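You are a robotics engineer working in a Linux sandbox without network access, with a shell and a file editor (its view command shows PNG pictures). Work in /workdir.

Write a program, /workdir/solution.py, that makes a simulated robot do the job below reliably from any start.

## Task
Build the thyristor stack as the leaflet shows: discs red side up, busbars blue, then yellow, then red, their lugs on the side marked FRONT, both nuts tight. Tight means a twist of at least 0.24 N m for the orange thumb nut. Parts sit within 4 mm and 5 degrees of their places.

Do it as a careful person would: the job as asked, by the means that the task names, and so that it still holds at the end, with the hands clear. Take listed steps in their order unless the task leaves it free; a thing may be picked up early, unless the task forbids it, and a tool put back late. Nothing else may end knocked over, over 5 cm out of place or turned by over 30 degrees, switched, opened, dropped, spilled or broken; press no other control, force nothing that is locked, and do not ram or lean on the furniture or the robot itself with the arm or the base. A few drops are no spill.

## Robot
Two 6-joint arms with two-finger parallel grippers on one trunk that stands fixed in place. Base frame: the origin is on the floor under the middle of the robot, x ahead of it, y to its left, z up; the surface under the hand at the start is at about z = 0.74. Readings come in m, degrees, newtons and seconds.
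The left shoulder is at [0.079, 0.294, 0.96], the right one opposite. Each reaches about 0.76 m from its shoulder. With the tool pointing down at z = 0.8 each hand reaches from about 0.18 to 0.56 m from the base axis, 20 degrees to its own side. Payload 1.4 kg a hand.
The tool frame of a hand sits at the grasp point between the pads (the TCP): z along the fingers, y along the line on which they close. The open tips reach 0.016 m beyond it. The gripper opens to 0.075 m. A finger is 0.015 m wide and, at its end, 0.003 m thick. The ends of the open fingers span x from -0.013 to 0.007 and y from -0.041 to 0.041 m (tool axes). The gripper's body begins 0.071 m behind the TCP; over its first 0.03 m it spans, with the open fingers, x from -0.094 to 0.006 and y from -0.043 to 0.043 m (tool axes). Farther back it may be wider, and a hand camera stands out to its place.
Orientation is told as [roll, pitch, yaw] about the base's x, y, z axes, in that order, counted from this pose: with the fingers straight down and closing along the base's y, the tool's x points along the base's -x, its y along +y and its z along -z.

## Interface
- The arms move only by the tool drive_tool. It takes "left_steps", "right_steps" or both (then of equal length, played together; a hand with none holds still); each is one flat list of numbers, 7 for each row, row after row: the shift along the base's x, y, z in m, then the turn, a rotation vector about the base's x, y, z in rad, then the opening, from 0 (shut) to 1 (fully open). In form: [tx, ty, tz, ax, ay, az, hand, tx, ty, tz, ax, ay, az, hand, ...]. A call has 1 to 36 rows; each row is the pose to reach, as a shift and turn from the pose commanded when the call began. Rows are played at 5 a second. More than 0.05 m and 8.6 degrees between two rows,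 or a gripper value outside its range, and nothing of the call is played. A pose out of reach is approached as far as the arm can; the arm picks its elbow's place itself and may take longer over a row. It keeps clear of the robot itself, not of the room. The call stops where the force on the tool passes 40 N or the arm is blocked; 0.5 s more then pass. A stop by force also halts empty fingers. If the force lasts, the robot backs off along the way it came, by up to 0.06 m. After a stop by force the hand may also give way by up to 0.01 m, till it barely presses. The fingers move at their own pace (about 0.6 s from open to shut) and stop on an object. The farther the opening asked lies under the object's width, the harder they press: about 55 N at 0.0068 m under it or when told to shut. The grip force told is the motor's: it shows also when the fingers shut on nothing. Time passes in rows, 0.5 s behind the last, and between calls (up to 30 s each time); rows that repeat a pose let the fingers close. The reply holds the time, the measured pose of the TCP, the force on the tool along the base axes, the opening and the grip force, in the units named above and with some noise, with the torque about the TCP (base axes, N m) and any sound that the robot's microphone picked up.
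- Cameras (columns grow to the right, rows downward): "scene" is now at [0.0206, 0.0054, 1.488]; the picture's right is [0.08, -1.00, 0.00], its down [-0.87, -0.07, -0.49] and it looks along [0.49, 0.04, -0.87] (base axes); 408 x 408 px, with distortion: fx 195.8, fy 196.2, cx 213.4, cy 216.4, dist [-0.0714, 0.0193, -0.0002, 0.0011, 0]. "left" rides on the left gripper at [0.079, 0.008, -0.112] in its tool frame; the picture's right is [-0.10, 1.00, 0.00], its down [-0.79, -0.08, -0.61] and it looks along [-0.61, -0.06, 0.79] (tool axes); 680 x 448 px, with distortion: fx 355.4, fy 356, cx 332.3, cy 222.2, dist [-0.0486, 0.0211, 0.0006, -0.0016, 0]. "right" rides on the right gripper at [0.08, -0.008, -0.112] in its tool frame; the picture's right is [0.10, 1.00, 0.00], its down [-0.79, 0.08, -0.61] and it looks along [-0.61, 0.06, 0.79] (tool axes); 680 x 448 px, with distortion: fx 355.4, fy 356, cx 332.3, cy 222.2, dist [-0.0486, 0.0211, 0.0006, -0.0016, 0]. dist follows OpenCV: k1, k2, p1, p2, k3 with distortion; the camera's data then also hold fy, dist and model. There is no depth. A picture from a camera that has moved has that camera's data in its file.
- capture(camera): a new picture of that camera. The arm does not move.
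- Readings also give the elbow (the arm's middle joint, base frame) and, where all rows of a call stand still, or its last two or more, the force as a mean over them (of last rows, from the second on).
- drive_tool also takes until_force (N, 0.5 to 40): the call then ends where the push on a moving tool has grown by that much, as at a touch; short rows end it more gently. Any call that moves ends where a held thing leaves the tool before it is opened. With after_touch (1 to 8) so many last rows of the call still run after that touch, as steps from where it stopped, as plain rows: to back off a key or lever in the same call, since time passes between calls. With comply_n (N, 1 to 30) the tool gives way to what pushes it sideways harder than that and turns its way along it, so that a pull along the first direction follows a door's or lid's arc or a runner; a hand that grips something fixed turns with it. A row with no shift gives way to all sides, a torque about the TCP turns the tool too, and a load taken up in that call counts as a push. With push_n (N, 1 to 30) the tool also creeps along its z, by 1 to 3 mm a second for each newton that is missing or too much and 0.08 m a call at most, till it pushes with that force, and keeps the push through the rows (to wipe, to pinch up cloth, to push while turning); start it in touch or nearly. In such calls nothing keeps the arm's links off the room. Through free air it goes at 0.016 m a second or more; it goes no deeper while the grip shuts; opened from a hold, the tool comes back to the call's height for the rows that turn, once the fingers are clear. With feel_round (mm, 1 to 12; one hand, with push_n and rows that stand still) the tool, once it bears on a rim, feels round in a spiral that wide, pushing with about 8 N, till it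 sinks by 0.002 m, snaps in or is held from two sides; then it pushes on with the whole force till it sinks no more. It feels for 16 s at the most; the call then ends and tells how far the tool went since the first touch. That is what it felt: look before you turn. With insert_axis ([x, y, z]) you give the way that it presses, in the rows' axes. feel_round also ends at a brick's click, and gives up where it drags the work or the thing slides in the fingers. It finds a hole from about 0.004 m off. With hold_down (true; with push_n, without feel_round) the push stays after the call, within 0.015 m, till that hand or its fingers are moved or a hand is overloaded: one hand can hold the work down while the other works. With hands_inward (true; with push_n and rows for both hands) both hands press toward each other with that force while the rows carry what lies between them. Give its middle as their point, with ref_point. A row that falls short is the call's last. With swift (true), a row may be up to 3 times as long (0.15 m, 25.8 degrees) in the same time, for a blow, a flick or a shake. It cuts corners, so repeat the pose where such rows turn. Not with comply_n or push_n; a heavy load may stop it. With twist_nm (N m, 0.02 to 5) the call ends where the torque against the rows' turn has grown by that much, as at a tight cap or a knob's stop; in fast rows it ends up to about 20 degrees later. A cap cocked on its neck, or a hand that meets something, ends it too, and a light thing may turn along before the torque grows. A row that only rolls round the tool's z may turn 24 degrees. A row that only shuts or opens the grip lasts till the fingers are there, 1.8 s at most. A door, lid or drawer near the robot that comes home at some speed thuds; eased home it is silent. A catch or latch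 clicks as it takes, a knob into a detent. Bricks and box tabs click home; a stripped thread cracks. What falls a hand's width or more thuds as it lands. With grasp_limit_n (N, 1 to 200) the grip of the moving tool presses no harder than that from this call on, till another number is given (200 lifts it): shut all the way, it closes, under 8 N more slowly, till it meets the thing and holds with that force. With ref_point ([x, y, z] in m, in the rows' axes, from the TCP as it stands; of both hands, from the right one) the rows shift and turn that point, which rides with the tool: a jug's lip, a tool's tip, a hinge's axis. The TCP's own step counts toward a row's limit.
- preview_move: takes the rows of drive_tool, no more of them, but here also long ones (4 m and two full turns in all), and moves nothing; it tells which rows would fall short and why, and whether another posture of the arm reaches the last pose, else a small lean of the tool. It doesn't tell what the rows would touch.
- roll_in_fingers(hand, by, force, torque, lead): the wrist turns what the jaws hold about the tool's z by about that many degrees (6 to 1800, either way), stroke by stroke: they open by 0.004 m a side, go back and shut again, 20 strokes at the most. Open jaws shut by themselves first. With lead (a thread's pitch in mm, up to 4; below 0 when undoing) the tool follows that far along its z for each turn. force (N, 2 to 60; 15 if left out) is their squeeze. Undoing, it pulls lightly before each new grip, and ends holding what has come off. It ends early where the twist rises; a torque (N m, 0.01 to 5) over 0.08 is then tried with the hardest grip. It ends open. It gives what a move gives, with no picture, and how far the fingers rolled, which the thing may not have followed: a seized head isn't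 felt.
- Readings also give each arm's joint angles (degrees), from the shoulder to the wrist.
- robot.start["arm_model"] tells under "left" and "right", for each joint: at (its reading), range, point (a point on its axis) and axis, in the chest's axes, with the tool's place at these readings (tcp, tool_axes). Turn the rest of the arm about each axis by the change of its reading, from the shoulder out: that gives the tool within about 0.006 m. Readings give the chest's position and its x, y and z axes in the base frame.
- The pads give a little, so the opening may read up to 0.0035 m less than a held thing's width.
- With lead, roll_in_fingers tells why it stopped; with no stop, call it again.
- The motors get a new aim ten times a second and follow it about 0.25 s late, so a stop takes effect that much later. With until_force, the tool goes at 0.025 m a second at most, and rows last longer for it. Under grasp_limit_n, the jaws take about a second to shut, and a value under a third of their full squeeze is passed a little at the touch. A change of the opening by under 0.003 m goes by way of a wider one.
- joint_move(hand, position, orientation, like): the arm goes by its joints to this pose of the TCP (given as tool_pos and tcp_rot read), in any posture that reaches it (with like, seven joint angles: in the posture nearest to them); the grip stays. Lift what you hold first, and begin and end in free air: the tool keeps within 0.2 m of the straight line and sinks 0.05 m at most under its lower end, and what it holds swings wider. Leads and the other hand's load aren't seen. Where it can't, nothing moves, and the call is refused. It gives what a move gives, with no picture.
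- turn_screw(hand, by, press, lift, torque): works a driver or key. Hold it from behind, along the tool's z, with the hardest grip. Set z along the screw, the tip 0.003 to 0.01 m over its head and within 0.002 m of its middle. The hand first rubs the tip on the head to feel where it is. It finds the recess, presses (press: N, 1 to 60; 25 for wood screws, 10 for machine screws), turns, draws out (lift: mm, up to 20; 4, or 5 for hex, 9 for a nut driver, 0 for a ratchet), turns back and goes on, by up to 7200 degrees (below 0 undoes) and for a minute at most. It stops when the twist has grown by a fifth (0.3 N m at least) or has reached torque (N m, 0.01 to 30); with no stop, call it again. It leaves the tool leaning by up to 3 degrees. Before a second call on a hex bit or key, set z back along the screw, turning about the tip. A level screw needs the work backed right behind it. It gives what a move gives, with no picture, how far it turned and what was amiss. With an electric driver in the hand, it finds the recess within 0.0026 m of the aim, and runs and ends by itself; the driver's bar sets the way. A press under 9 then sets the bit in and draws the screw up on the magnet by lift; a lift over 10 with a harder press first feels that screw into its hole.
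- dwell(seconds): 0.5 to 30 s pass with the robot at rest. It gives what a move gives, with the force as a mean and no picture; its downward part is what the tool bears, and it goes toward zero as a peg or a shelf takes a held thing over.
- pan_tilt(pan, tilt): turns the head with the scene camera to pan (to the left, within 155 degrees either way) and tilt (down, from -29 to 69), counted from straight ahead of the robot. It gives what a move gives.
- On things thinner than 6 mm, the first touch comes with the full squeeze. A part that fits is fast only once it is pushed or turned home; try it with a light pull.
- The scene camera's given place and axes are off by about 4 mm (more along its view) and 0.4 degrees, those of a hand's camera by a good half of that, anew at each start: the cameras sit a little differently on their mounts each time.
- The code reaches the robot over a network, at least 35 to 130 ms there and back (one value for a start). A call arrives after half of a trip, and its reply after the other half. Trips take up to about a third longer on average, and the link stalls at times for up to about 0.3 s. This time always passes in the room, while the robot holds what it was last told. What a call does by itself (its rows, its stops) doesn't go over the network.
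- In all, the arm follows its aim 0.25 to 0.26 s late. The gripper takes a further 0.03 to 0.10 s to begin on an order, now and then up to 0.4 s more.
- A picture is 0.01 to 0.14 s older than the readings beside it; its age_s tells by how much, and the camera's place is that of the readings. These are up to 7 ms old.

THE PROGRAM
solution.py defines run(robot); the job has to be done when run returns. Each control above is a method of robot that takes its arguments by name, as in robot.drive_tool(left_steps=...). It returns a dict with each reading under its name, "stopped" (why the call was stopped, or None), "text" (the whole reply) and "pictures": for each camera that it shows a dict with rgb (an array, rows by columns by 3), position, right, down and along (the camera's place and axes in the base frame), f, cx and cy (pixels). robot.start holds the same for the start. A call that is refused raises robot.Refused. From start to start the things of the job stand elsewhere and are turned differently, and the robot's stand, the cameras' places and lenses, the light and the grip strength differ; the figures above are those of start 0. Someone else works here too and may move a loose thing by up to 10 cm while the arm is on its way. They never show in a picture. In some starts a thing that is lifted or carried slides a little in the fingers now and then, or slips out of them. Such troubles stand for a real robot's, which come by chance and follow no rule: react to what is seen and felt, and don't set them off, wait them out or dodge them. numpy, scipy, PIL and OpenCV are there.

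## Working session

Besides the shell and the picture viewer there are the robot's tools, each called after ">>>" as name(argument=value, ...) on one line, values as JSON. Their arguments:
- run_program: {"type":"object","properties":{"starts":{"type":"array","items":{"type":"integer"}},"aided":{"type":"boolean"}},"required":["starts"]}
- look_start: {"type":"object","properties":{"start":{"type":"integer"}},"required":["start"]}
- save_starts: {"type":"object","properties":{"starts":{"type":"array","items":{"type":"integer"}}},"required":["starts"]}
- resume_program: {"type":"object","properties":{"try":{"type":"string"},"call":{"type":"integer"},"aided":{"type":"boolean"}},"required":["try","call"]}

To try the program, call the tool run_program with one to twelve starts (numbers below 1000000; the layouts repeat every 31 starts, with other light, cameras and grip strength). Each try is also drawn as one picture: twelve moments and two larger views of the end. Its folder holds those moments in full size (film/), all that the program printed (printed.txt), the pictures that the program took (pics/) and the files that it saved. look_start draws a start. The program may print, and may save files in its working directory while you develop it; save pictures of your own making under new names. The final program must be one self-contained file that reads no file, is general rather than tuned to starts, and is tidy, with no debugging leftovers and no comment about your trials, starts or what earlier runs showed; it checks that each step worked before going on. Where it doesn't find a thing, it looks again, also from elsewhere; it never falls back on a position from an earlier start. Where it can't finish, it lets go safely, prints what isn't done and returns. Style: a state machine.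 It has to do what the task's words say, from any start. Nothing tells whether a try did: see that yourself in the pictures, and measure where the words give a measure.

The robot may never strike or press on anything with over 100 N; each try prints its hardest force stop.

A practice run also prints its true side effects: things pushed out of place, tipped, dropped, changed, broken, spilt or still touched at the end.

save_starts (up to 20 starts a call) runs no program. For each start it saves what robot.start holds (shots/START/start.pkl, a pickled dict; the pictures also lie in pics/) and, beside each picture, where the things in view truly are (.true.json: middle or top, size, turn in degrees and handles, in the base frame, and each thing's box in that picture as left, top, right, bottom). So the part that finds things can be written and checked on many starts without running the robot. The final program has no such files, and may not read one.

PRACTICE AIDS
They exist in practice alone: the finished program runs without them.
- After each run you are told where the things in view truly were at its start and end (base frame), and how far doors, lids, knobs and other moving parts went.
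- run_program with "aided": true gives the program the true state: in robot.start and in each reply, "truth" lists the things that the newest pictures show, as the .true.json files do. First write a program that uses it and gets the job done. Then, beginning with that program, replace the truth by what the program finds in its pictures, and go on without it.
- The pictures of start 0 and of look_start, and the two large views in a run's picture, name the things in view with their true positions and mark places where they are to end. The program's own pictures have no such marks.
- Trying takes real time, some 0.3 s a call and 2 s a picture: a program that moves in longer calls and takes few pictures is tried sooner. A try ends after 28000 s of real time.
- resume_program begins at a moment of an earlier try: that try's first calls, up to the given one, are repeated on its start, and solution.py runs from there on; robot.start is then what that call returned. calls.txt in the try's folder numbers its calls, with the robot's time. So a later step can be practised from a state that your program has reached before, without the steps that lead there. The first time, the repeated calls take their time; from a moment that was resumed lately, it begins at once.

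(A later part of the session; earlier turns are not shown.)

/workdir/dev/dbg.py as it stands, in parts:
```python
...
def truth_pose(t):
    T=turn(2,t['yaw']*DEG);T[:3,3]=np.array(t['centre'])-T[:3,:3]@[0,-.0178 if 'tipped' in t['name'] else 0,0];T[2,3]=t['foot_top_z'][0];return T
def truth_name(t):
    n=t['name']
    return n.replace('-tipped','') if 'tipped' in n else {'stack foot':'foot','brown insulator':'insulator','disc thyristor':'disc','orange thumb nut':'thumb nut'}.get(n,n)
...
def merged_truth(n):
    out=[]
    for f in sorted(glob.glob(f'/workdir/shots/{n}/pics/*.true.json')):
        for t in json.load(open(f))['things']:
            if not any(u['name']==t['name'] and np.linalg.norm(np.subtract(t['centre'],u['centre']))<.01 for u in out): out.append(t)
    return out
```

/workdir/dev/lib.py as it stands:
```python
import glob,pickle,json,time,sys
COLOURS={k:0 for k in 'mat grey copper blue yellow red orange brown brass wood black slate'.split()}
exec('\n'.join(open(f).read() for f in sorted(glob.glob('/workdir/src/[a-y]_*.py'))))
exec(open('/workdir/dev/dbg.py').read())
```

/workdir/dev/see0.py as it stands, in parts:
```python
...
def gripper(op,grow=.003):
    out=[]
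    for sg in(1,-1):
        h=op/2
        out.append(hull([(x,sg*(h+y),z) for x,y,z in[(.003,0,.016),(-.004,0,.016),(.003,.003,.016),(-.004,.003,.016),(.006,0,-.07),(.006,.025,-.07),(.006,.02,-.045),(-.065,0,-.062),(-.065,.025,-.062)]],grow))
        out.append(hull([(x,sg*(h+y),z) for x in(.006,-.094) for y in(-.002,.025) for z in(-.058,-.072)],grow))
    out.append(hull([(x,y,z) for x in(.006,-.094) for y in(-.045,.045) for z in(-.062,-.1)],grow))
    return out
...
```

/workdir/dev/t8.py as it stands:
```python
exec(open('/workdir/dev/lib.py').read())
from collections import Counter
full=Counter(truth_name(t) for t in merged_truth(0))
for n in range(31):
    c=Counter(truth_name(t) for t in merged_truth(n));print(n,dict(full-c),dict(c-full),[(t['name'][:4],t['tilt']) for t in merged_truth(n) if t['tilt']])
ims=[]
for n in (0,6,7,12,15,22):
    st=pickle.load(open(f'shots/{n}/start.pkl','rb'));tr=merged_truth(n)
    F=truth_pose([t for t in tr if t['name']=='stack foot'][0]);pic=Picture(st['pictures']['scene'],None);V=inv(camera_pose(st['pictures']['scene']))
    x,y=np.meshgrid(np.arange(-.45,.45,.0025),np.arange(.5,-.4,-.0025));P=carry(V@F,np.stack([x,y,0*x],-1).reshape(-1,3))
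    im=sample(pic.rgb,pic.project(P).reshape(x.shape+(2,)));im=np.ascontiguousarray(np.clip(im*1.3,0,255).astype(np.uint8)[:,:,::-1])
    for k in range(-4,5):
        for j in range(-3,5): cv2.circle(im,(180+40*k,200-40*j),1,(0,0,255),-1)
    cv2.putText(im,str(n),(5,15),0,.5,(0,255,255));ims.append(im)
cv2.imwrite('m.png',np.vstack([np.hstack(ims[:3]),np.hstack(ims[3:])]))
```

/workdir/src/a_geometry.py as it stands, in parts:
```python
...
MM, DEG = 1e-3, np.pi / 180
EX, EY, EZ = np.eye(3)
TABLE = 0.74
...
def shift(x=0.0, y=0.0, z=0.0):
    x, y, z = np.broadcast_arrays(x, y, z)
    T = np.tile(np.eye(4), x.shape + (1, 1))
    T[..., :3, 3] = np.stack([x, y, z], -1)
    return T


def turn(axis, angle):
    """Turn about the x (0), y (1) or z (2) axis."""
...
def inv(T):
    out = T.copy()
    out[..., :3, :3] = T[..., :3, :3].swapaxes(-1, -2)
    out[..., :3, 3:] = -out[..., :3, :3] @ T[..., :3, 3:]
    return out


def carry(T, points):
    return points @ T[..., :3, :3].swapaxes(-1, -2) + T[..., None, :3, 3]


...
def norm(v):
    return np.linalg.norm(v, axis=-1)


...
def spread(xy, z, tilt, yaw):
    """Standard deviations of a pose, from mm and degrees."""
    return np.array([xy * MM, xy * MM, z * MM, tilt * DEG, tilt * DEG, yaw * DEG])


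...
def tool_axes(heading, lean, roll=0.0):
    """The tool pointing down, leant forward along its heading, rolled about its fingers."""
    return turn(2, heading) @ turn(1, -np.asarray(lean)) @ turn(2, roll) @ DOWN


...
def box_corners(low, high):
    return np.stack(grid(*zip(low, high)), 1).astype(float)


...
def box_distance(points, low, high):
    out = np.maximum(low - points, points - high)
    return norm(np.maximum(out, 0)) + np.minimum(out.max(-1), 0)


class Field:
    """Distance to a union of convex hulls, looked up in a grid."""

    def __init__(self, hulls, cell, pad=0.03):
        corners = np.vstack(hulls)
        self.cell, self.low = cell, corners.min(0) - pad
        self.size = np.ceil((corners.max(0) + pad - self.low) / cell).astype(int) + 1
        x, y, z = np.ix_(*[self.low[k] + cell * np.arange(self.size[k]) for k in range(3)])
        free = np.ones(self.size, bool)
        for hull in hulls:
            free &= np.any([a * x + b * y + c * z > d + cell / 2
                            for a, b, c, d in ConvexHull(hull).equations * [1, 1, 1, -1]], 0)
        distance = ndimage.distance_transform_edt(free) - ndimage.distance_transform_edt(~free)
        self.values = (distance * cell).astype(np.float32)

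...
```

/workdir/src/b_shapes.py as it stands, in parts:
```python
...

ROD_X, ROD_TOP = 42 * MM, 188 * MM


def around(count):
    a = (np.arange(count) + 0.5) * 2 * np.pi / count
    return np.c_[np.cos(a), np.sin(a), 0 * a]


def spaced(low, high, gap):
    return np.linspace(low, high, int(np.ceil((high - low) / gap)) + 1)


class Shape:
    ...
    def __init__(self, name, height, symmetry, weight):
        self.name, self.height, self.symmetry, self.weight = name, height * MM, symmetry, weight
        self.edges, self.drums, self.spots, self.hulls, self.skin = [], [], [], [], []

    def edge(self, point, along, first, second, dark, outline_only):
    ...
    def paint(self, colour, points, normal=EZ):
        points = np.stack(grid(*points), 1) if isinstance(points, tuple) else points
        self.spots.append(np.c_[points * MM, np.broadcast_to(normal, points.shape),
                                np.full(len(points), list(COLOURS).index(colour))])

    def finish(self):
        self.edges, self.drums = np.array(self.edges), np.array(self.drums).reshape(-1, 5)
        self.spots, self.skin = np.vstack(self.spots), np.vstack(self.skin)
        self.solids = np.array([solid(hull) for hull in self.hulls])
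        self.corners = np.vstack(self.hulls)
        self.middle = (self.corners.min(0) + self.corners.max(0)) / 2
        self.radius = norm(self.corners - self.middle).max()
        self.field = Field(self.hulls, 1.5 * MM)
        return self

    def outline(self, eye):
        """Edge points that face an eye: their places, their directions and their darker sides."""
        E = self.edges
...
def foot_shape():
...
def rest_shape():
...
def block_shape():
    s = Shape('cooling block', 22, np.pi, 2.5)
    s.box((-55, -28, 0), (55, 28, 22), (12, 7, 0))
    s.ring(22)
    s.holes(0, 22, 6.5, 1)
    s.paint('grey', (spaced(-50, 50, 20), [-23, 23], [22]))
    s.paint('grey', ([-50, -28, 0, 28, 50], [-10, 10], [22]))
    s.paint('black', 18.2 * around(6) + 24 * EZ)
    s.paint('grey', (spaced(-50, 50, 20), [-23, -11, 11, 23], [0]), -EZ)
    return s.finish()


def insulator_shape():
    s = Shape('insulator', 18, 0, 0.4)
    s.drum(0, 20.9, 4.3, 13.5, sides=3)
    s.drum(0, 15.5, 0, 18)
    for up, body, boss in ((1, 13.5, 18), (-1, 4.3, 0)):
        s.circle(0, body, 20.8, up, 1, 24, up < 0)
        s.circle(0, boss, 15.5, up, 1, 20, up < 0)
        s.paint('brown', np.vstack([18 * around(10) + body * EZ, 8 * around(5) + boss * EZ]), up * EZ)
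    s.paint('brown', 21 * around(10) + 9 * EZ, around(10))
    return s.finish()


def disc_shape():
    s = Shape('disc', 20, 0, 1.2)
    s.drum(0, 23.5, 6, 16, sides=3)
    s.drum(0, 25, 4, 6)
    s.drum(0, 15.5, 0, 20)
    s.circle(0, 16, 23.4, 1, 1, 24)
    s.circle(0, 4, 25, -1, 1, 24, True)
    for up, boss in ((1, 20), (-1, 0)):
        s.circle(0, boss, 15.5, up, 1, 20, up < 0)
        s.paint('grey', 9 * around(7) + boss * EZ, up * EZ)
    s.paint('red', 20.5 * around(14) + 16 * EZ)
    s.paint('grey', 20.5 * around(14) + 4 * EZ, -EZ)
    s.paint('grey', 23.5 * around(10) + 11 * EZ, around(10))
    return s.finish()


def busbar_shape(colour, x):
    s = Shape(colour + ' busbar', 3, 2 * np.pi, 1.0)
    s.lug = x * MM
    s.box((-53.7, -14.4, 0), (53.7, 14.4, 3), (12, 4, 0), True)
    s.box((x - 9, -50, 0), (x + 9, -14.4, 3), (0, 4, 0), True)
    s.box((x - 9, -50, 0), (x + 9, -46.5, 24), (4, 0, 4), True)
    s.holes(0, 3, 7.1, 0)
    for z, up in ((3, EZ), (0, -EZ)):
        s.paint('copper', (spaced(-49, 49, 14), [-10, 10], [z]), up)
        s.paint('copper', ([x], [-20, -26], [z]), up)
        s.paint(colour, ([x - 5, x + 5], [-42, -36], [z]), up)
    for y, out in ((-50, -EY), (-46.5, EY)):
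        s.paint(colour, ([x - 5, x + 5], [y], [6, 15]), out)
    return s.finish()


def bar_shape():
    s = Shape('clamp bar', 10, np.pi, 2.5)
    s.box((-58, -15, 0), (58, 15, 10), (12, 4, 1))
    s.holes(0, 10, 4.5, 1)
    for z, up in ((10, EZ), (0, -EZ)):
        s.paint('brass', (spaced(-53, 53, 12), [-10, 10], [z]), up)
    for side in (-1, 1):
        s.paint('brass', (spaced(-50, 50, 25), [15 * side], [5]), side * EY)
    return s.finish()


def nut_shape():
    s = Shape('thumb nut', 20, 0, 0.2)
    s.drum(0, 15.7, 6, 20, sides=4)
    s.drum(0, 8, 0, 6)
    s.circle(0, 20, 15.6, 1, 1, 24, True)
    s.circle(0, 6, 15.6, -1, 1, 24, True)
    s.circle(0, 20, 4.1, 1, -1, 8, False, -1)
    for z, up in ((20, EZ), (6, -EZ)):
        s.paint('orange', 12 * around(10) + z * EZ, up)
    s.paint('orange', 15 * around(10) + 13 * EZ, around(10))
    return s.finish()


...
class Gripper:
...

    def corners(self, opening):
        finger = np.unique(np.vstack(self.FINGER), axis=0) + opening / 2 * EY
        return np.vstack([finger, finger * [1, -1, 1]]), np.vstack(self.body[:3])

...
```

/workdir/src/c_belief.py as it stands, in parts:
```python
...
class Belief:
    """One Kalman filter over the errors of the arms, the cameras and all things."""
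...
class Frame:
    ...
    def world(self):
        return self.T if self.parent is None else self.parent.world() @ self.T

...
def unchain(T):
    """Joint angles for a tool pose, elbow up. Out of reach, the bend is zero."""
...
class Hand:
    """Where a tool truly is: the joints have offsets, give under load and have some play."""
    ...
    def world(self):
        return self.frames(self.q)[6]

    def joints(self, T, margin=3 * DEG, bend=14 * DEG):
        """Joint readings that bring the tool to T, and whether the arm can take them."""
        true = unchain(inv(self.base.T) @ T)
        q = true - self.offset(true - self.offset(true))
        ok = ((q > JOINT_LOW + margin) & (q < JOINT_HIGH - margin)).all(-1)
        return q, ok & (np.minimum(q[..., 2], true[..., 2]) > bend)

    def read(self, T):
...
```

```bash
cd /workdir; python3 - <<'E'
exec(open('/workdir/dev/lib.py').read())
for t in merged_truth(12): print(t['name'],t['centre'],t['yaw'])
for n in (6,7,9,16,17,19,20,27,28,29,30):
    tr=merged_truth(n);F=truth_pose([t for t in tr if t['name']=='stack foot'][0]);l=[t for t in tr if t['name']=='leaflet'][0];r=[t for t in tr if t['name']=='busbar rest'][0]
    print(n,carry(inv(F),np.array([l['centre'],r['centre']])).ravel()*1e3,l['size'],l['yaw'],l['tilt'],r['yaw'])
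E
sed -i 's/(0,6,7,12,15,22)/(0,6,7,8,15,22)/; /^for n in range(31)/,+1d' dev/t8.py; python3 dev/t8.py
```

```text
brown insulator [0.497, 0.059, 0.749] 90.0
blue-tipped busbar [0.294, -0.037, 0.758] -88.0
cooling block [0.525, 0.231, 0.752] -146.0
disc thyristor [0.442, 0.173, 0.75] -135.0
yellow-tipped busbar [0.378, -0.109, 0.762] -138.0
cooling block [0.605, 0.18, 0.752] -128.0
disc thyristor [0.386, 0.098, 0.75] 66.0
red-tipped busbar [0.445, -0.183, 0.762] -138.0
cooling block [0.645, 0.085, 0.752] -127.0
brown insulator [0.427, 0.017, 0.749] 83.0
clamp bar [0.705, 0.014, 0.745] -135.0
orange thumb nut [0.632, -0.073, 0.75] -119.0
orange thumb nut [0.586, -0.119, 0.75] -134.0
label printer [0.141, -0.778, 0.795] -135.0
busbar rest [0.39, -0.122, 0.745] -138.0
6 [-22.63 304.06 133.   172.53 -25.46   5.  ] [0.42, 0.193, 0.265] -129.0 0 -135.0
7 [ -7.78 286.38 133.   185.26 -35.36   5.  ] [0.42, 0.193, 0.265] -144.0 0 -139.0
9 [ 17.68 297.69 133.   159.81 -66.47   5.  ] [0.42, 0.193, 0.265] -143.0 0 -140.0
16 [ 36.06 265.17 133.   169.71 -57.98   5.  ] [0.42, 0.193, 0.265] -140.0 0 -141.0
17 [ 30.41 248.19 133.   159.1  -21.92   5.  ] [0.42, 0.193, 0.265] -133.0 0 -134.0
19 [-26.87 280.01 133.   197.28   9.19   5.  ] [0.42, 0.193, 0.265] -135.0 0 -137.0
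20 [-24.75 301.93 133.   171.12   2.83   5.  ] [0.42, 0.193, 0.265] -141.0 0 -134.0
27 [-31.11 296.98 133.   180.31 -34.65   5.  ] [0.42, 0.193, 0.265] -146.0 0 -134.0
28 [ 31.82 297.69 133.   171.83 -24.75   5.  ] [0.42, 0.193, 0.265] -130.0 0 -135.0
29 [  4.24 261.63 133.   190.92   9.9    5.  ] [0.42, 0.193, 0.265] -138.0 0 -136.0
30 [-13.44 293.45 133.   147.79  10.61   5.  ] [0.42, 0.193, 0.265] -141.0 0 -134.0
```

View /workdir/m.png

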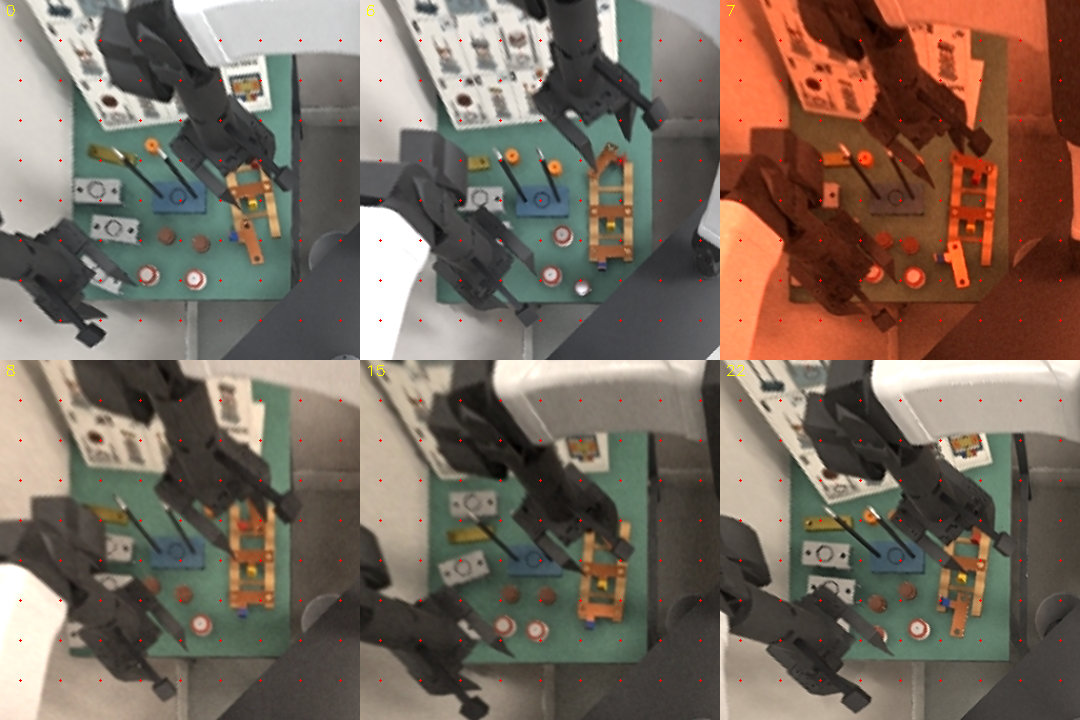

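```bash
cd /workdir; python3 - <<'E'
import re
s=open('src/a_geometry.py').read()
s=s.replace("def __init__(self, hulls, cell, pad=0.03):","def __init__(self, hulls, cell, pad=0.036):")
open('src/a_geometry.py','w').write(s)
s=open('src/b_shapes.py').read()
s=s.replace("""        self.field = Field(self.hulls, 1.5 * MM)
""","""        self.field = Field(self.hulls, 1.5 * MM)
        cells = np.unique(np.floor((self.skin - self.middle) / CLUMP + 0.5), axis=0, return_inverse=True)[1].ravel()
        clumps = [self.skin[cells == k] for k in range(cells.max() + 1)]
        self.clumps = np.array([clump[np.linspace(0, len(clump) - 1, 16).round().astype(int)] for clump in clumps])
""")
s=s.replace("ROD_X, ROD_TOP = 42 * MM, 188 * MM\n","ROD_X, ROD_TOP = 42 * MM, 188 * MM\nCLUMP = 15 * MM\n")
s=s.replace("""        self.edges, self.drums, self.spots, self.hulls, self.skin = [], [], [], [], []
""","""        self.edges, self.drums, self.spots, self.hulls, self.skin, self.grips = [], [], [], [], [], []
""")
s=s.replace("""    def finish(self):
""","""    def grip(self, width, x, y, low, heading, leans, cost=0.0):
        \"\"\"Ways to pinch the thing on the upright line through (x, y), with the fingertips down to a height.\"\"\"
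        for lean in leans:
            T = tool_axes(heading * DEG, lean * DEG)
            T[:3, 3] = np.array([x, y, 0]) * MM - carry(T, PAD)[0]
            T[2, 3] = low * MM - carry(T, TIP)[:, 2].min() + T[2, 3]
            self.grips.append((T, width * MM, cost + abs(lean) / 40))

    def finish(self):
        count = int(round(2 * np.pi / (self.symmetry or 10 * DEG)))
        self.twins = turn(2, np.arange(count) * 2 * np.pi / count)
""")
s=s.replace("CLUMP = 15 * MM\n","""CLUMP = 15 * MM
PAD = np.array([[1, 0, 13]]) * MM
TIP = np.array([[-5, 0, 16], [6, 0, 16]]) * MM
LEANS = (0, 10, 20, 28, 35, 40, 44, 48, 52, 56)
""")
s=s.replace("""    s.paint('grey', (spaced(-50, 50, 20), [-23, -11, 11, 23], [0]), -EZ)
""","""    s.paint('grey', (spaced(-50, 50, 20), [-23, -11, 11, 23], [0]), -EZ)
    for x in (-48, -42, -34, -24, -12, 0, 15, 30):
        s.grip(56, x, 0, 4, 0, (-20, -10) + LEANS, abs(x) / 15)
""")
s=s.replace("""    s.paint('brown', 21 * around(10) + 9 * EZ, around(10))
""","""    s.paint('brown', 21 * around(10) + 9 * EZ, around(10))
    s.grip(42, 0, 0, 2.5, 0, LEANS)
""")
s=s.replace("""    s.paint('grey', 23.5 * around(10) + 11 * EZ, around(10))
""","""    s.paint('grey', 23.5 * around(10) + 11 * EZ, around(10))
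    s.grip(48, 0, 0, 2.5, 0, LEANS)
""")
s=s.replace("""        s.paint(colour, ([x - 5, x + 5], [y], [6, 15]), out)
""","""        s.paint(colour, ([x - 5, x + 5], [y], [6, 15]), out)
    for heading in (90, -90):
        s.grip(18, x, -48, 3, heading, LEANS)
    for heading in (0, 180):
        s.grip(3.5, x, -48.2, 7, heading, LEANS[:7], 1)
""")
s=s.replace("""        s.paint('brass', (spaced(-50, 50, 25), [15 * side], [5]), side * EY)
""","""        s.paint('brass', (spaced(-50, 50, 25), [15 * side], [5]), side * EY)
    for x in (-50, -35, -20, 0, 20):
        s.grip(30, x, 0, 1.5, 0, (-20, -10) + LEANS, abs(x) / 15)
""")
s=s.replace("""    s.paint('orange', 15 * around(10) + 13 * EZ, around(10))
""","""    s.paint('orange', 15 * around(10) + 13 * EZ, around(10))
    s.grip(31, 0, 0, 5, 0, LEANS)
""")
s=s.replace("""    def corners(self, opening):
""","""    def distance(self, points, opening):
        folded = np.stack([points[..., 0], abs(points[..., 1]) - opening / 2, points[..., 2]], -1)
        return np.minimum(self.finger_field(folded), self.body_field(points))

    def corners(self, opening):
""")
open('src/b_shapes.py','w').write(s)
E
cat > src/e_room.py <<'E'
# ---------------------------------------------------------------- keeping clear of things

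FAR = 20 * MM
HAND_BALLS = np.array([[0, 25, -5, 27], [0, -25, -5, 27], [-25, 25, -42, 40], [-25, -25, -42, 40], [-45, 0, -85, 68],
                       [-44, 0, -140, 38], [-44, 0, -180, 38], [87, 0, -122, 30], [35, 0, -125, 25]]) * MM
ARM_RADII = np.array([40, 40, 40, 45, 45, 50]) * MM
BALL_RADII = np.r_[HAND_BALLS[:, 3], ARM_RADII]


class Thing(Frame):
    def __init__(self, belief, shape, T, sigma):
        super().__init__(belief, T, sigma)
        self.shape, self.stacked, self.seen = shape, False, 0

    def middle(self):
        return carry(self.world(), self.shape.middle[None])[0]


def balls(frames):
    """Middles of the balls that cover a hand, its wrist and its forearm."""
    elbow, wrist = frames[..., 2:3, :3, 3], frames[..., 3:4, :3, 3]
    forearm = wrist + np.linspace(0, 1, 5)[:, None] * (elbow - wrist)
    return np.concatenate([carry(frames[..., 6, :, :], HAND_BALLS[:, :3]), frames[..., 4:5, :3, 3], forearm], -2)


def nearest(distance, T, things):
    """How near a body at each of the poses T comes to the things, up to FAR."""
    least = np.full(len(T), FAR)
    if things and len(T):
        clumps = np.concatenate([carry(thing.world(), thing.shape.clumps) for thing in things])
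        V = inv(T)
        pose, clump = np.nonzero(distance(carry(V, clumps.mean(1))) < FAR + CLUMP)
        np.minimum.at(least, pose, distance(carry(V[pose], clumps[clump])).min(1, initial=FAR))
    return least


class Room:
    """The things, the bench that they lie on, and what stands round it."""

    def __init__(self):
        self.things = []
        self.bench, self.low, self.high = np.eye(4), np.array([0.15, -1]), np.array([1, 1])
        self.walls = []

    def others(self, *left_out):
        return [thing for thing in self.things if thing not in left_out]

    def over_bench(self, points):
        """Distance of points from the bench top."""
        local = carry(inv(self.bench), points)
        return box_distance(local, np.r_[self.low - 0.01, -0.1], np.r_[self.high + 0.01, 0])

    def from_walls(self, points):
        return np.min([box_distance(carry(inv(T), points), low, high) for T, low, high in self.walls], 0)

    def gap(self, arm, q, opening, things, floor=0.0, tips=FAR):
        """Clearance of an arm in the postures q. Its fingertips may come nearer to the bench by tips."""
        frames = arm.hand.frames(q)
        T, own = frames[:, 6], balls(frames)
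        fingers, body = (carry(T, points) for points in arm.gripper.corners(opening))
        arm_balls = own[:, len(HAND_BALLS):]
        gaps = [nearest(lambda points: arm.gripper.distance(points, opening), T, things),
                self.over_bench(fingers).min(1) - floor + tips, self.over_bench(body).min(1) - floor,
                self.from_walls(np.concatenate([fingers, body], 1)).min(1),
                (self.from_walls(arm_balls) - ARM_RADII).min(1)]
        if things:
            tops = np.vstack([carry(thing.world(), thing.shape.corners) for thing in things])
            tops = tops[tops[:, 2] > TABLE + 0.1][::3]
            gaps.append((norm(arm_balls[:, :, None] - tops) - ARM_RADII[:, None]).min((1, 2), initial=FAR))
        return np.min(gaps, 0)

    def gap_of(self, shape, T, things, floor=0.0):
        """Clearance of a carried thing at the poses T."""
        corners = carry(T, shape.corners)
        return np.min([nearest(shape.field, T, things), self.from_walls(corners).min(1),
                       self.over_bench(corners).min(1) - floor], 0)


def apart(own, other):
    """Clearance between the balls of one arm in many postures and those of the other in some."""
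    gaps = norm(own[:, None, :, None] - other[None, :, None]) - BALL_RADII[:, None] - BALL_RADII
    return gaps.min((1, 2, 3))
E
cat >> dev/dbg.py <<'E'
def all_shapes():
    return {s.name:s for s in[foot_shape(),rest_shape(),block_shape(),insulator_shape(),disc_shape(),bar_shape(),nut_shape(),busbar_shape('blue',-22),busbar_shape('yellow',0),busbar_shape('red',22)]}
def truth_pose(t):
    T=turn(2,t['yaw']*DEG);c=np.array(t['centre']);bus='tipped' in t['name']
    if t['tilt'] and bus:
        # the direction of the tilt is not told: take the one that best gives the told heights
        s=SHAPES[truth_name(t)];a=np.arange(72)*5*DEG;R=turn(2,a)@turn(0,t['tilt']*DEG)@turn(2,-a)@T
        R[:,:3,3]=c-R[:,:3,:3]@s.middle;z=carry(R,s.corners)[:,:,2];zb=carry(R,box_corners(s.corners.min(0),s.corners.max(0)))[:,:,2]
        return R[(abs(z.min(1)-t['foot_top_z'][0])+abs(z.max(1)-t['foot_top_z'][1])).argmin()]
    T[:3,3]=c-T[:3,:3]@[0,-.0178 if bus else 0,0];T[2,3]=t['foot_top_z'][0];return T
def true_bench(room,F,leaflet=None):
    room.bench=F.copy();room.low=np.array([-.275,-.25]);room.high=np.array([.275,.55])
    L=F@shift(0,.175) if leaflet is None else truth_pose(leaflet)@shift(0,-.0965)
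    room.walls=[(F,np.array([-1,-.6,-1]),np.array([-.278,1,2])),(L@turn(0,-20*DEG),np.array([-.21,0,0]),np.array([.21,.1,.285])),(np.eye(4),np.array([-.3,-.5,0]),np.array([.13,.5,.925]))]
E
cat > dev/t9.py <<'E'
exec(open('/workdir/dev/lib.py').read())
SHAPES=all_shapes()
class A: pass
G={'L':Gripper(1),'R':Gripper(-1)}
def setup(n):
    B=Belief();room=Room();arms={}
    for k,y in(('L',.3),('R',-.3)):
        a=A();a.hand=Hand(B,shift(.0598,y,.9599));a.gripper=G[k];arms[k]=a
    tr=merged_truth(n)
    if n==12: tr.append(dict(name='stack foot',centre=[.544,-.021,.83],yaw=-135,tilt=0,foot_top_z=[.74,.9]))
    for t in tr:
        if truth_name(t) in SHAPES: room.things.append(Thing(B,SHAPES[truth_name(t)],truth_pose(t),spread(1,1,1,1)))
    foot=[t for t in room.things if t.shape.name=='foot'][0]
    true_bench(room,foot.T,([t for t in tr if t['name']=='leaflet']+[None])[0])
    return B,room,arms,foot
def rate(room,a,shape,T,things,extra,lift):
    out=[]
    for g,w,c in shape.grips:
        P=T@shape.twins@g;q,ok=a.hand.joints(P);q2,ok2=a.hand.joints(shift(z=lift)@P);ok&=ok2
        s=-1
        if ok.any(): s=room.gap(a,q[ok],min(w+extra,.075),things).max()
        out.append(s*1e3)
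    return np.array(out)
ORDER=[('insulator',15.5),('blue busbar',33.5),('cooling block',36.5),('disc',58.5),('yellow busbar',78.5),('cooling block',81.5),('disc',103.5),('red busbar',123.5),('cooling block',126.5),('insulator',148.5),('clamp bar',166.5),('thumb nut',176.5)]
def lean(g): return round(np.degrees(np.arctan2(g[:2,2]@-g[:2,0]/max(norm(g[:2,0]),1e-9),-g[2,2])))
if __name__=='__main__' and sys.argv[1]=='place':
  for n in map(int,sys.argv[2:]):
    B,room,arms,foot=setup(n);print('---',n)
    for name,z in ORDER:
        s=SHAPES[name];T=foot.T@shift(.042 if 'nut' in name else 0,0,z*MM)
        for k,a in arms.items():
            r=rate(room,a,s,T,[foot],.008,.02 if not s.symmetry else .21-z*MM)
            idx=[i for i in np.argsort([g[2] for g in s.grips]) if r[i]>2][:7]
            print(name,k,' '.join('%s%d:%.0f'%('x%d/'%round(carry(s.grips[i][0],PAD)[0,0]*1e3) if s.symmetry else '',lean(s.grips[i][0]),r[i]) for i in idx))
if __name__=='__main__' and sys.argv[1]=='pick':
  for n in range(31):
    B,room,arms,foot=setup(n);o=[]
    for t in sorted(room.things,key=lambda t:(t.shape.name,(inv(foot.T)@t.T)[1,3])):
        if t.shape.grips:
            x=t.shape.name[:3].replace('coo','blk')
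            for k,a in arms.items():
                r=rate(room,a,t.shape,t.T,room.others(t),.014,.03);idx=np.nonzero(r>4)[0]
                if len(idx): x+=' '+k+str(max(lean(t.shape.grips[i][0]) for i in idx))
            o.append(x if ' ' in x else x.upper()+'!!')
    print(n,'|'.join(o))
E
time python3 dev/t9.py place 0 22 6; time python3 dev/t9.py pick
```

```text
--- 0
insulator L 56:3
insulator R 
blue busbar L x-22/35:8 x-22/40:17 x-22/44:20 x-22/48:20 x-22/52:20 x-22/56:20
blue busbar R 
cooling block L 
cooling block R x-34/56:2 x-42/52:2 x-42/56:10 x-48/52:9 x-48/56:16
disc L 56:2
disc R 
yellow busbar L x0/28:4 x0/35:15 x0/40:20 x0/44:20 x0/48:20 x0/52:20 x0/56:20
yellow busbar R 
cooling block L 
cooling block R x-24/48:2 x-24/52:6 x-24/56:10 x-34/44:4 x-34/48:8 x-34/52:14 x-34/56:18
disc L 52:2 56:4
disc R 52:2 56:4
red busbar L x22/28:20 x22/35:20 x22/40:20 x22/44:20 x22/48:20 x22/52:20 x22/56:20
red busbar R x22/28:19 x22/35:20 x22/40:20 x22/44:20
cooling block L 
cooling block R x0/35:14 x0/40:12 x0/44:12 x0/48:14 x0/52:14 x0/56:16 x-12/35:20
insulator L 35:6 40:7 44:7 48:7 52:7 56:8
insulator R 28:20 35:20 40:20 44:20 48:20 52:20 56:20
clamp bar L 
clamp bar R x0/35:20 x0/40:20 x0/44:20 x0/48:19 x0/52:17 x0/56:16 x-20/28:16
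thumb nut L 35:16 40:16 44:16 48:16 52:16 56:16
thumb nut R 28:16 35:16 40:16 44:16 48:16 52:16 56:16
--- 22
insulator L 56:3
insulator R 
blue busbar L x-22/35:8 x-22/40:17 x-22/44:20 x-22/48:20 x-22/52:20 x-22/56:20
blue busbar R 
cooling block L 
cooling block R x-34/56:2 x-42/52:2 x-42/56:10 x-48/52:9 x-48/56:16
disc L 56:2
disc R 
yellow busbar L x0/35:15 x0/40:20 x0/44:20 x0/48:20 x0/52:20 x0/56:20
yellow busbar R 
cooling block L 
cooling block R x-24/48:2 x-24/52:6 x-24/56:10 x-34/44:4 x-34/48:8 x-34/52:14 x-34/56:18
disc L 52:2 56:4
disc R 52:2 56:4
red busbar L x22/28:20 x22/35:20 x22/40:20 x22/44:20 x22/48:20 x22/52:20 x22/56:20
red busbar R x22/35:20 x22/40:20 x22/44:20
cooling block L 
cooling block R x0/44:12 x0/48:14 x0/52:14 x0/56:16 x-12/40:20 x-12/44:20 x-12/48:20
insulator L 35:6 40:7 44:7 48:7 52:7 56:8
insulator R 40:20 44:20 48:20 52:20 56:20
clamp bar L 
clamp bar R x0/44:20 x0/48:19 x0/52:17 x0/56:16 x-20/40:15 x-20/44:15 x-20/48:15
thumb nut L 35:16 40:16 44:16 48:16 52:16 56:16
thumb nut R 35:16 40:16 44:16 48:16 52:16 56:16
--- 6
insulator L 56:3
insulator R 56:3
blue busbar L x-22/35:8 x-22/40:17 x-22/44:20 x-22/48:20 x-22/52:20 x-22/56:20
blue busbar R x-22/0:6 x-22/35:8 x-22/40:17 x-22/44:20 x-22/48:20 x-22/52:20 x-22/56:20
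cooling block L 
cooling block R x-34/56:2 x-42/52:2 x-42/56:10 x-48/52:9 x-48/56:16
disc L 56:2
disc R 56:2
yellow busbar L x0/35:15 x0/40:20 x0/44:20 x0/48:20 x0/52:20 x0/56:20
yellow busbar R x0/0:20 x0/28:4 x0/35:15 x0/40:20 x0/44:20 x0/48:20 x0/52:20
cooling block L 
cooling block R x-24/48:2 x-24/52:6 x-24/56:10 x-34/44:4 x-34/48:8 x-34/52:14 x-34/56:18
disc L 56:3
disc R 0:4 10:12 20:6 52:2 56:4
red busbar L x22/35:20 x22/40:20 x22/44:20 x22/48:20 x22/52:20 x22/56:20
red busbar R x22/0:20 x22/10:20 x22/10:2 x22/20:16 x22/28:20 x22/35:20 x22/40:20
cooling block L 
cooling block R x0/10:20 x0/20:20 x0/28:17 x0/35:14 x0/40:12 x-12/10:20 x0/44:12
insulator L 40:7 44:7 48:7 52:7 56:8
insulator R 0:7 10:20 20:20 28:20 35:20 40:20 44:20
clamp bar L 
clamp bar R x0/10:20 x0/20:20 x0/28:20 x0/35:20 x0/40:20 x0/44:20 x0/48:19
thumb nut L 44:16 48:16 52:16 56:16
thumb nut R 0:16 10:16 20:16 28:16 35:16 40:16 44:16
0 blu L56 R44|CLA!!|blk L56|blk L48 R48|BLK!!|dis L56 R56|dis L56 R56|ins L52 R52|ins L52 R52|red L56 R44|thu L52 R48|thu R52|yel L56 R56
1 blu L48 R52|cla R52|blk L52 R52|blk L52|BLK!!|dis L56 R56|dis L56 R56|ins L52 R52|ins L52 R52|red R44|thu R52|thu R52|yel L56 R52
2 blu L56 R52|CLA!!|blk L56|blk L48 R48|BLK!!|dis L56 R56|dis L56 R56|ins L56 R56|ins L52 R52|red R44|thu R52|thu R52|yel L52 R56
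3 blu L56 R52|CLA!!|blk L52 R52|blk L52|BLK!!|dis L56 R56|dis L56 R56|ins L52 R52|ins L52 R52|red L44 R52|thu R52|thu R52|yel L56 R56
4 blu L52 R52|CLA!!|blk L52 R52|blk L52|BLK!!|dis L56 R56|dis L56 R56|ins L56 R52|ins L52 R52|red L44 R56|thu R52|thu R52|yel L56 R56
5 blu L56 R48|CLA!!|blk L52|blk L52 R52|BLK!!|dis L56 R56|dis L56 R56|ins L56 R56|ins L52 R52|red L44 R48|thu R52|thu L48 R52|yel L48 R48
6 blu L44 R35|cla R52|blk L52 R52|blk R52|BLK!!|dis L56 R56|dis L52 R52|ins L56 R48|ins L44 R52|red R56|thu R52|thu R52|yel L56 R56
7 blu L56 R48|cla R52|blk L52 R52|blk R48|BLK!!|dis L56 R56|dis L56 R56|ins L52 R52|ins L52 R52|red L48 R48|thu R52|thu R52|yel L56 R56
8 blu L56 R56|cla R48|blk L52 R52|blk L48 R48|BLK!!|dis L56 R56|dis L56 R56|ins L52 R52|ins L52 R52|red R44|thu R52|thu R52|yel L56 R56
9 blu L52 R52|cla R52|blk L44 R44|blk L48 R48|BLK!!|dis L56 R56|dis L56 R56|ins L52 R52|ins L52 R52|red R52|thu R52|thu R52|yel L56 R48
10 blu L52 R52|cla R52|blk L52 R52|blk L52 R52|BLK!!|dis L56 R56|dis L56 R52|ins L56 R52|ins L52 R52|red L44 R56|thu L48 R52|thu R52|yel L48 R44
11 blu L56 R52|CLA!!|blk L48|blk L48 R48|BLK!!|dis L56 R56|dis L56 R56|ins L52 R52|ins L52 R52|red R56|thu R52|thu R52|yel L56 R56
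12 blu L44 R44|CLA!!|blk L52 R44|blk L52 R52|BLK!!|dis L56 R56|dis L56 R56|ins L52 R52|ins L52 R52|red R44|thu R52|thu R52|yel L56 R56
13 blu L56 R48|CLA!!|blk L52 R52|blk L52 R52|BLK!!|dis L56 R56|dis L56 R56|ins L56 R56|ins L52 R52|red R44|THU!!|thu R52|yel L48 R56
14 blu L56 R52|cla R52|blk L52 R48|blk L52 R52|BLK!!|dis L56 R56|dis L56 R56|ins L52 R52|ins R52|red R44|thu L48 R52|thu R52|yel L56 R56
15 blu L56 R52|CLA!!|blk L48 R52|BLK!!|BLK!!|dis L56 R56|dis L56 R56|ins L52 R52|ins L52 R52|red R56|thu R52|thu R52|yel L56 R56
16 blu L56 R52|CLA!!|blk L52|blk L48 R52|BLK!!|dis L56 R56|dis L56 R56|ins L56 R56|ins L52 R52|red R44|thu R52|thu R52|yel L56 R48
17 blu L56 R52|CLA!!|blk L52 R48|blk L52 R52|BLK!!|dis L56 R56|dis L56 R56|ins L56 R56|ins L52 R52|red L44 R48|thu R52|thu R52|yel L52 R56
18 blu L44 R44|cla R52|blk L52 R48|blk L48 R52|blk R28|dis L56 R56|dis L56 R56|ins L52 R52|ins L52 R52|red R48|thu R48|thu R52|yel L56 R56
19 blu L48 R40|cla R52|blk L48 R52|blk L48 R48|BLK!!|dis L56 R56|dis L56 R52|ins L52 R52|ins L52 R52|red R44|thu L52 R52|thu R52|yel L56 R56
20 blu L56 R56|cla R52|blk L52 R52|blk L52 R52|BLK!!|dis L56 R56|dis L56 R56|ins L56 R52|ins L52 R52|red R56|thu R48|thu R52|yel L56 R56
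21 blu L52 R52|CLA!!|blk L48 R52|blk L52 R52|BLK!!|dis L56 R56|dis L56 R56|ins L52 R52|ins L52 R52|red L56 R56|thu L52 R52|thu R52|yel L56 R48
22 blu L44 R44|CLA!!|blk L52|blk L48|BLK!!|dis L56 R56|dis L56 R56|ins L52 R52|ins L52 R52|red R44|thu R52|thu R52|yel L56 R56
23 blu L48 R56|CLA!!|blk L52 R52|blk L48 R52|BLK!!|dis L56 R56|dis L56 R56|ins L56 R56|ins L52 R52|red L56 R56|thu R52|thu R52|yel L52 R48
24 blu L52 R52|CLA!!|blk L52 R52|blk L48 R52|BLK!!|dis L56 R56|dis L56 R56|ins L52 R52|ins L52 R52|red L44 R44|thu R52|thu R48|yel L56 R56
25 blu L56 R56|cla R52|blk L56 R52|blk R52|BLK!!|dis L56 R56|dis L56 R56|ins L52 R52|ins L52 R52|red R52|thu R48|thu R52|yel L56 R56
26 blu L52 R52|CLA!!|blk L52 R52|blk L48|BLK!!|dis L56 R56|dis L56 R56|ins L52 R52|ins L52 R52|red L52 R52|thu R52|thu R52|yel L56 R56
27 blu L56 R44|cla R52|blk L52 R52|blk L52 R52|BLK!!|dis L56 R56|dis L56 R56|ins L52 R52|ins L52 R52|red R44|thu R52|thu L48 R52|yel L52 R52
28 blu L44 R44|CLA!!|blk L48 R52|blk L48 R52|BLK!!|dis L56 R56|dis L56 R56|ins L52 R52|ins L52 R52|red R48|thu R52|thu L48 R52|yel L52 R56
29 blu L48 R52|CLA!!|blk L52 R52|blk L52 R52|BLK!!|dis L56 R56|dis L56 R56|ins L52 R52|ins L52 R52|red R44|thu R48|thu R48|yel L56 R56
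30 blu L56 R48|cla R52|blk L56 R52|blk L52 R52|BLK!!|dis L56 R56|dis L52 R52|ins L52 R52|ins R52|red R44|thu R48|thu R52|yel L56 R56
real	0m9.172s
user	0m8.689s
sys	0m0.649s

real	1m10.752s
user	1m10.341s
sys	0m0.531s
```

```bash
cd /workdir; python3 - <<'E'
exec(open('/workdir/dev/lib.py').read())
def read_pose(r,side):
    T=shift(*r[side+'_tool_pos']);T[:3,:3]=Rotation.from_euler('xyz',r[side+'_tcp_rot'],degrees=True).as_matrix();return T@DOWN
for n in range(31):
    st=pickle.load(open(f'shots/{n}/start.pkl','rb'))
    o=[]
    for s,y in(('left',.3),('right',-.3)):
        T=read_pose(st,s);q=unchain(inv(shift(.0598,y,.9599))@T)/DEG
        o.append('%s %s'%(T[:3,3],q.round().astype(int)))
    if n in(0,1,6,7,8) or norm(read_pose(st,'left')[:3,3]-[.33,.2,.97])>.08 or norm(read_pose(st,'right')[:3,3]-[.32,-.13,.97])>.08: print(n,*o,st['left_joint angles'],st['head pan, tilt'],st['chest position'])
E
```

```text
0 [0.34 0.19 0.97] [-18  16  74  76   0 -18] [ 0.31 -0.12  0.97] [32 17 73 77  0 31] [18.0, 16.1, 0.0, 87.6, 76.4, 89.6, 18.0] [4.7, 60.4] [-0.0002, -0.0, 0.9599]
1 [0.31 0.13 0.97] [-30  14  76  76   0 -30] [ 0.26 -0.08  1.01] [41 12 71 83  0 41] [30.3, 14.5, 0.0, 89.7, 75.8, 89.7, 30.2] [-2.3, 61.7] [0.0001, 0.0001, 0.9601]
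2 [0.25 0.47 1.02] [36  4 78 84  1 36] [ 0.31 -0.12  0.97] [32 17 72 77  0 32] [-36.1, 4.1, 0.0, 91.6, 83.6, 90.8, -35.9] [0.6, 66.4] [-0.0, 0.0001, 0.9601]
4 [0.29 0.17 1.01] [-26   7  76  83   0 -26] [ 0.27 -0.45  0.97] [-30   5  88  73  -1 -30] [26.0, 7.3, 0.0, 89.6, 83.1, 90.2, 25.9] [10.1, 62.4] [-0.0, 0.0001, 0.96]
5 [0.3  0.16 0.97] [-27   9  82  74   0 -27] [ 0.27 -0.45  1.  ] [-31   5  81  80  -1 -31] [27.2, 8.8, 0.0, 96.1, 74.0, 90.1, 27.2] [7.3, 54.8] [-0.0, 0.0001, 0.96]
6 [0.27 0.03 0.97] [-47  22  66  79   0 -46] [ 0.3  -0.25  1.  ] [ 9  4 82 80  0  9] [46.6, 22.1, 0.0, 79.7, 79.1, 89.8, 46.4] [-12.5, 61.2] [-0.0, 0.0001, 0.9597]
7 [0.27 0.05 0.97] [-45  19  70  77   0 -45] [ 0.34 -0.19  0.97] [18 16 74 76  0 18] [45.0, 18.8, 0.0, 83.9, 77.1, 90.3, 44.8] [-9.2, 61.2] [0.0001, 0.0, 0.96]
8 [0.26 0.07 0.97] [-43  14  76  76   0 -42] [ 0.3  -0.16  1.02] [27 10 70 86  0 27] [42.6, 14.0, 0.0, 90.2, 75.5, 90.2, 42.5] [-8.3, 59.4] [0.0002, 0.0, 0.96]
9 [0.31 0.12 0.97] [-32  18  72  78   0 -32] [ 0.29 -0.16  0.97] [27  8 83 74  0 27] [32.1, 18.0, 0.0, 85.4, 77.6, 90.4, 32.2] [-3.5, 61.5] [-0.0001, -0.0001, 0.9601]
10 [0.27 0.07 0.97] [-43  15  75  76   0 -43] [ 0.29 -0.17  1.02] [25  7 75 85  0 25] [43.3, 15.1, 0.0, 88.7, 75.7, 90.1, 43.1] [-1.1, 62.1] [-0.0002, -0.0001, 0.9601]
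11 [0.25 0.47 1.02] [36  4 78 83  1 35] [ 0.32 -0.1   0.97] [33 20 68 78  0 33] [-35.5, 4.2, 0.0, 91.9, 83.4, 90.9, -35.4] [8.1, 57.9] [-0.0, 0.0001, 0.96]
12 [0.25 0.47 1.01] [37  4 81 81  1 37] [ 0.27 -0.45  0.99] [-30   5  83  77  -1 -29] [-36.5, 3.7, 0.0, 94.7, 81.0, 90.7, -36.5] [-5.5, 56.1] [0.0001, -0.0, 0.9601]
18 [0.26 0.07 0.97] [-42  14  77  75   0 -42] [ 0.29 -0.17  1.03] [25  7 71 88  0 25] [42.4, 13.5, 0.0, 90.7, 75.3, 89.6, 42.3] [-4.9, 62.8] [-0.0, -0.0002, 0.96]
19 [0.32 0.09 0.97] [-34  22  66  79   0 -34] [ 0.34 -0.2   0.97] [17 15 76 76  0 17] [34.4, 21.8, 0.0, 80.1, 79.1, 89.8, 34.2] [-7.1, 61.7] [-0.0, -0.0, 0.96]
20 [0.27 0.06 0.98] [-44  17  72  78   0 -44] [ 0.36 -0.22  0.97] [13 17 73 76  0 13] [44.4, 16.9, 0.0, 85.5, 77.6, 90.4, 44.3] [-9.7, 60.1] [-0.0001, 0.0, 0.9599]
23 [0.29 0.16 0.97] [-27   8  83  75   0 -27] [ 0.27 -0.45  0.97] [-30   5  88  73  -1 -29] [26.9, 8.3, 0.0, 97.1, 74.6, 90.2, 26.7] [-6.1, 52.4] [-0.0, 0.0, 0.9601]
24 [0.34 0.19 0.97] [-18  17  74  76   0 -18] [ 0.27 -0.45  0.97] [-30   5  88  73  -1 -30] [18.2, 16.5, 0.0, 87.4, 76.3, 89.7, 18.2] [4.7, 64.4] [0.0002, 0.0001, 0.96]
25 [0.26 0.07 1.01] [-42  14  70  83   0 -42] [ 0.29 -0.16  0.97] [27  9 83 75  0 27] [42.3, 13.6, 0.0, 83.4, 82.7, 89.6, 42.2] [-4.5, 58.7] [0.0, -0.0, 0.96]
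27 [0.27 0.05 0.97] [-45  18  71  76   0 -44] [ 0.32 -0.23  0.97] [13 10 82 75  0 13] [44.5, 17.7, 0.0, 85.3, 76.1, 90.2, 44.3] [-7.8, 63.1] [-0.0, 0.0001, 0.9599]
30 [0.27 0.04 0.97] [-45  20  68  77   0 -45] [ 0.33 -0.22  0.97] [14 11 81 75  0 14] [45.5, 19.7, 0.0, 82.4, 77.0, 90.1, 45.3] [-6.0, 60.1] [0.0, -0.0001, 0.9601]
```

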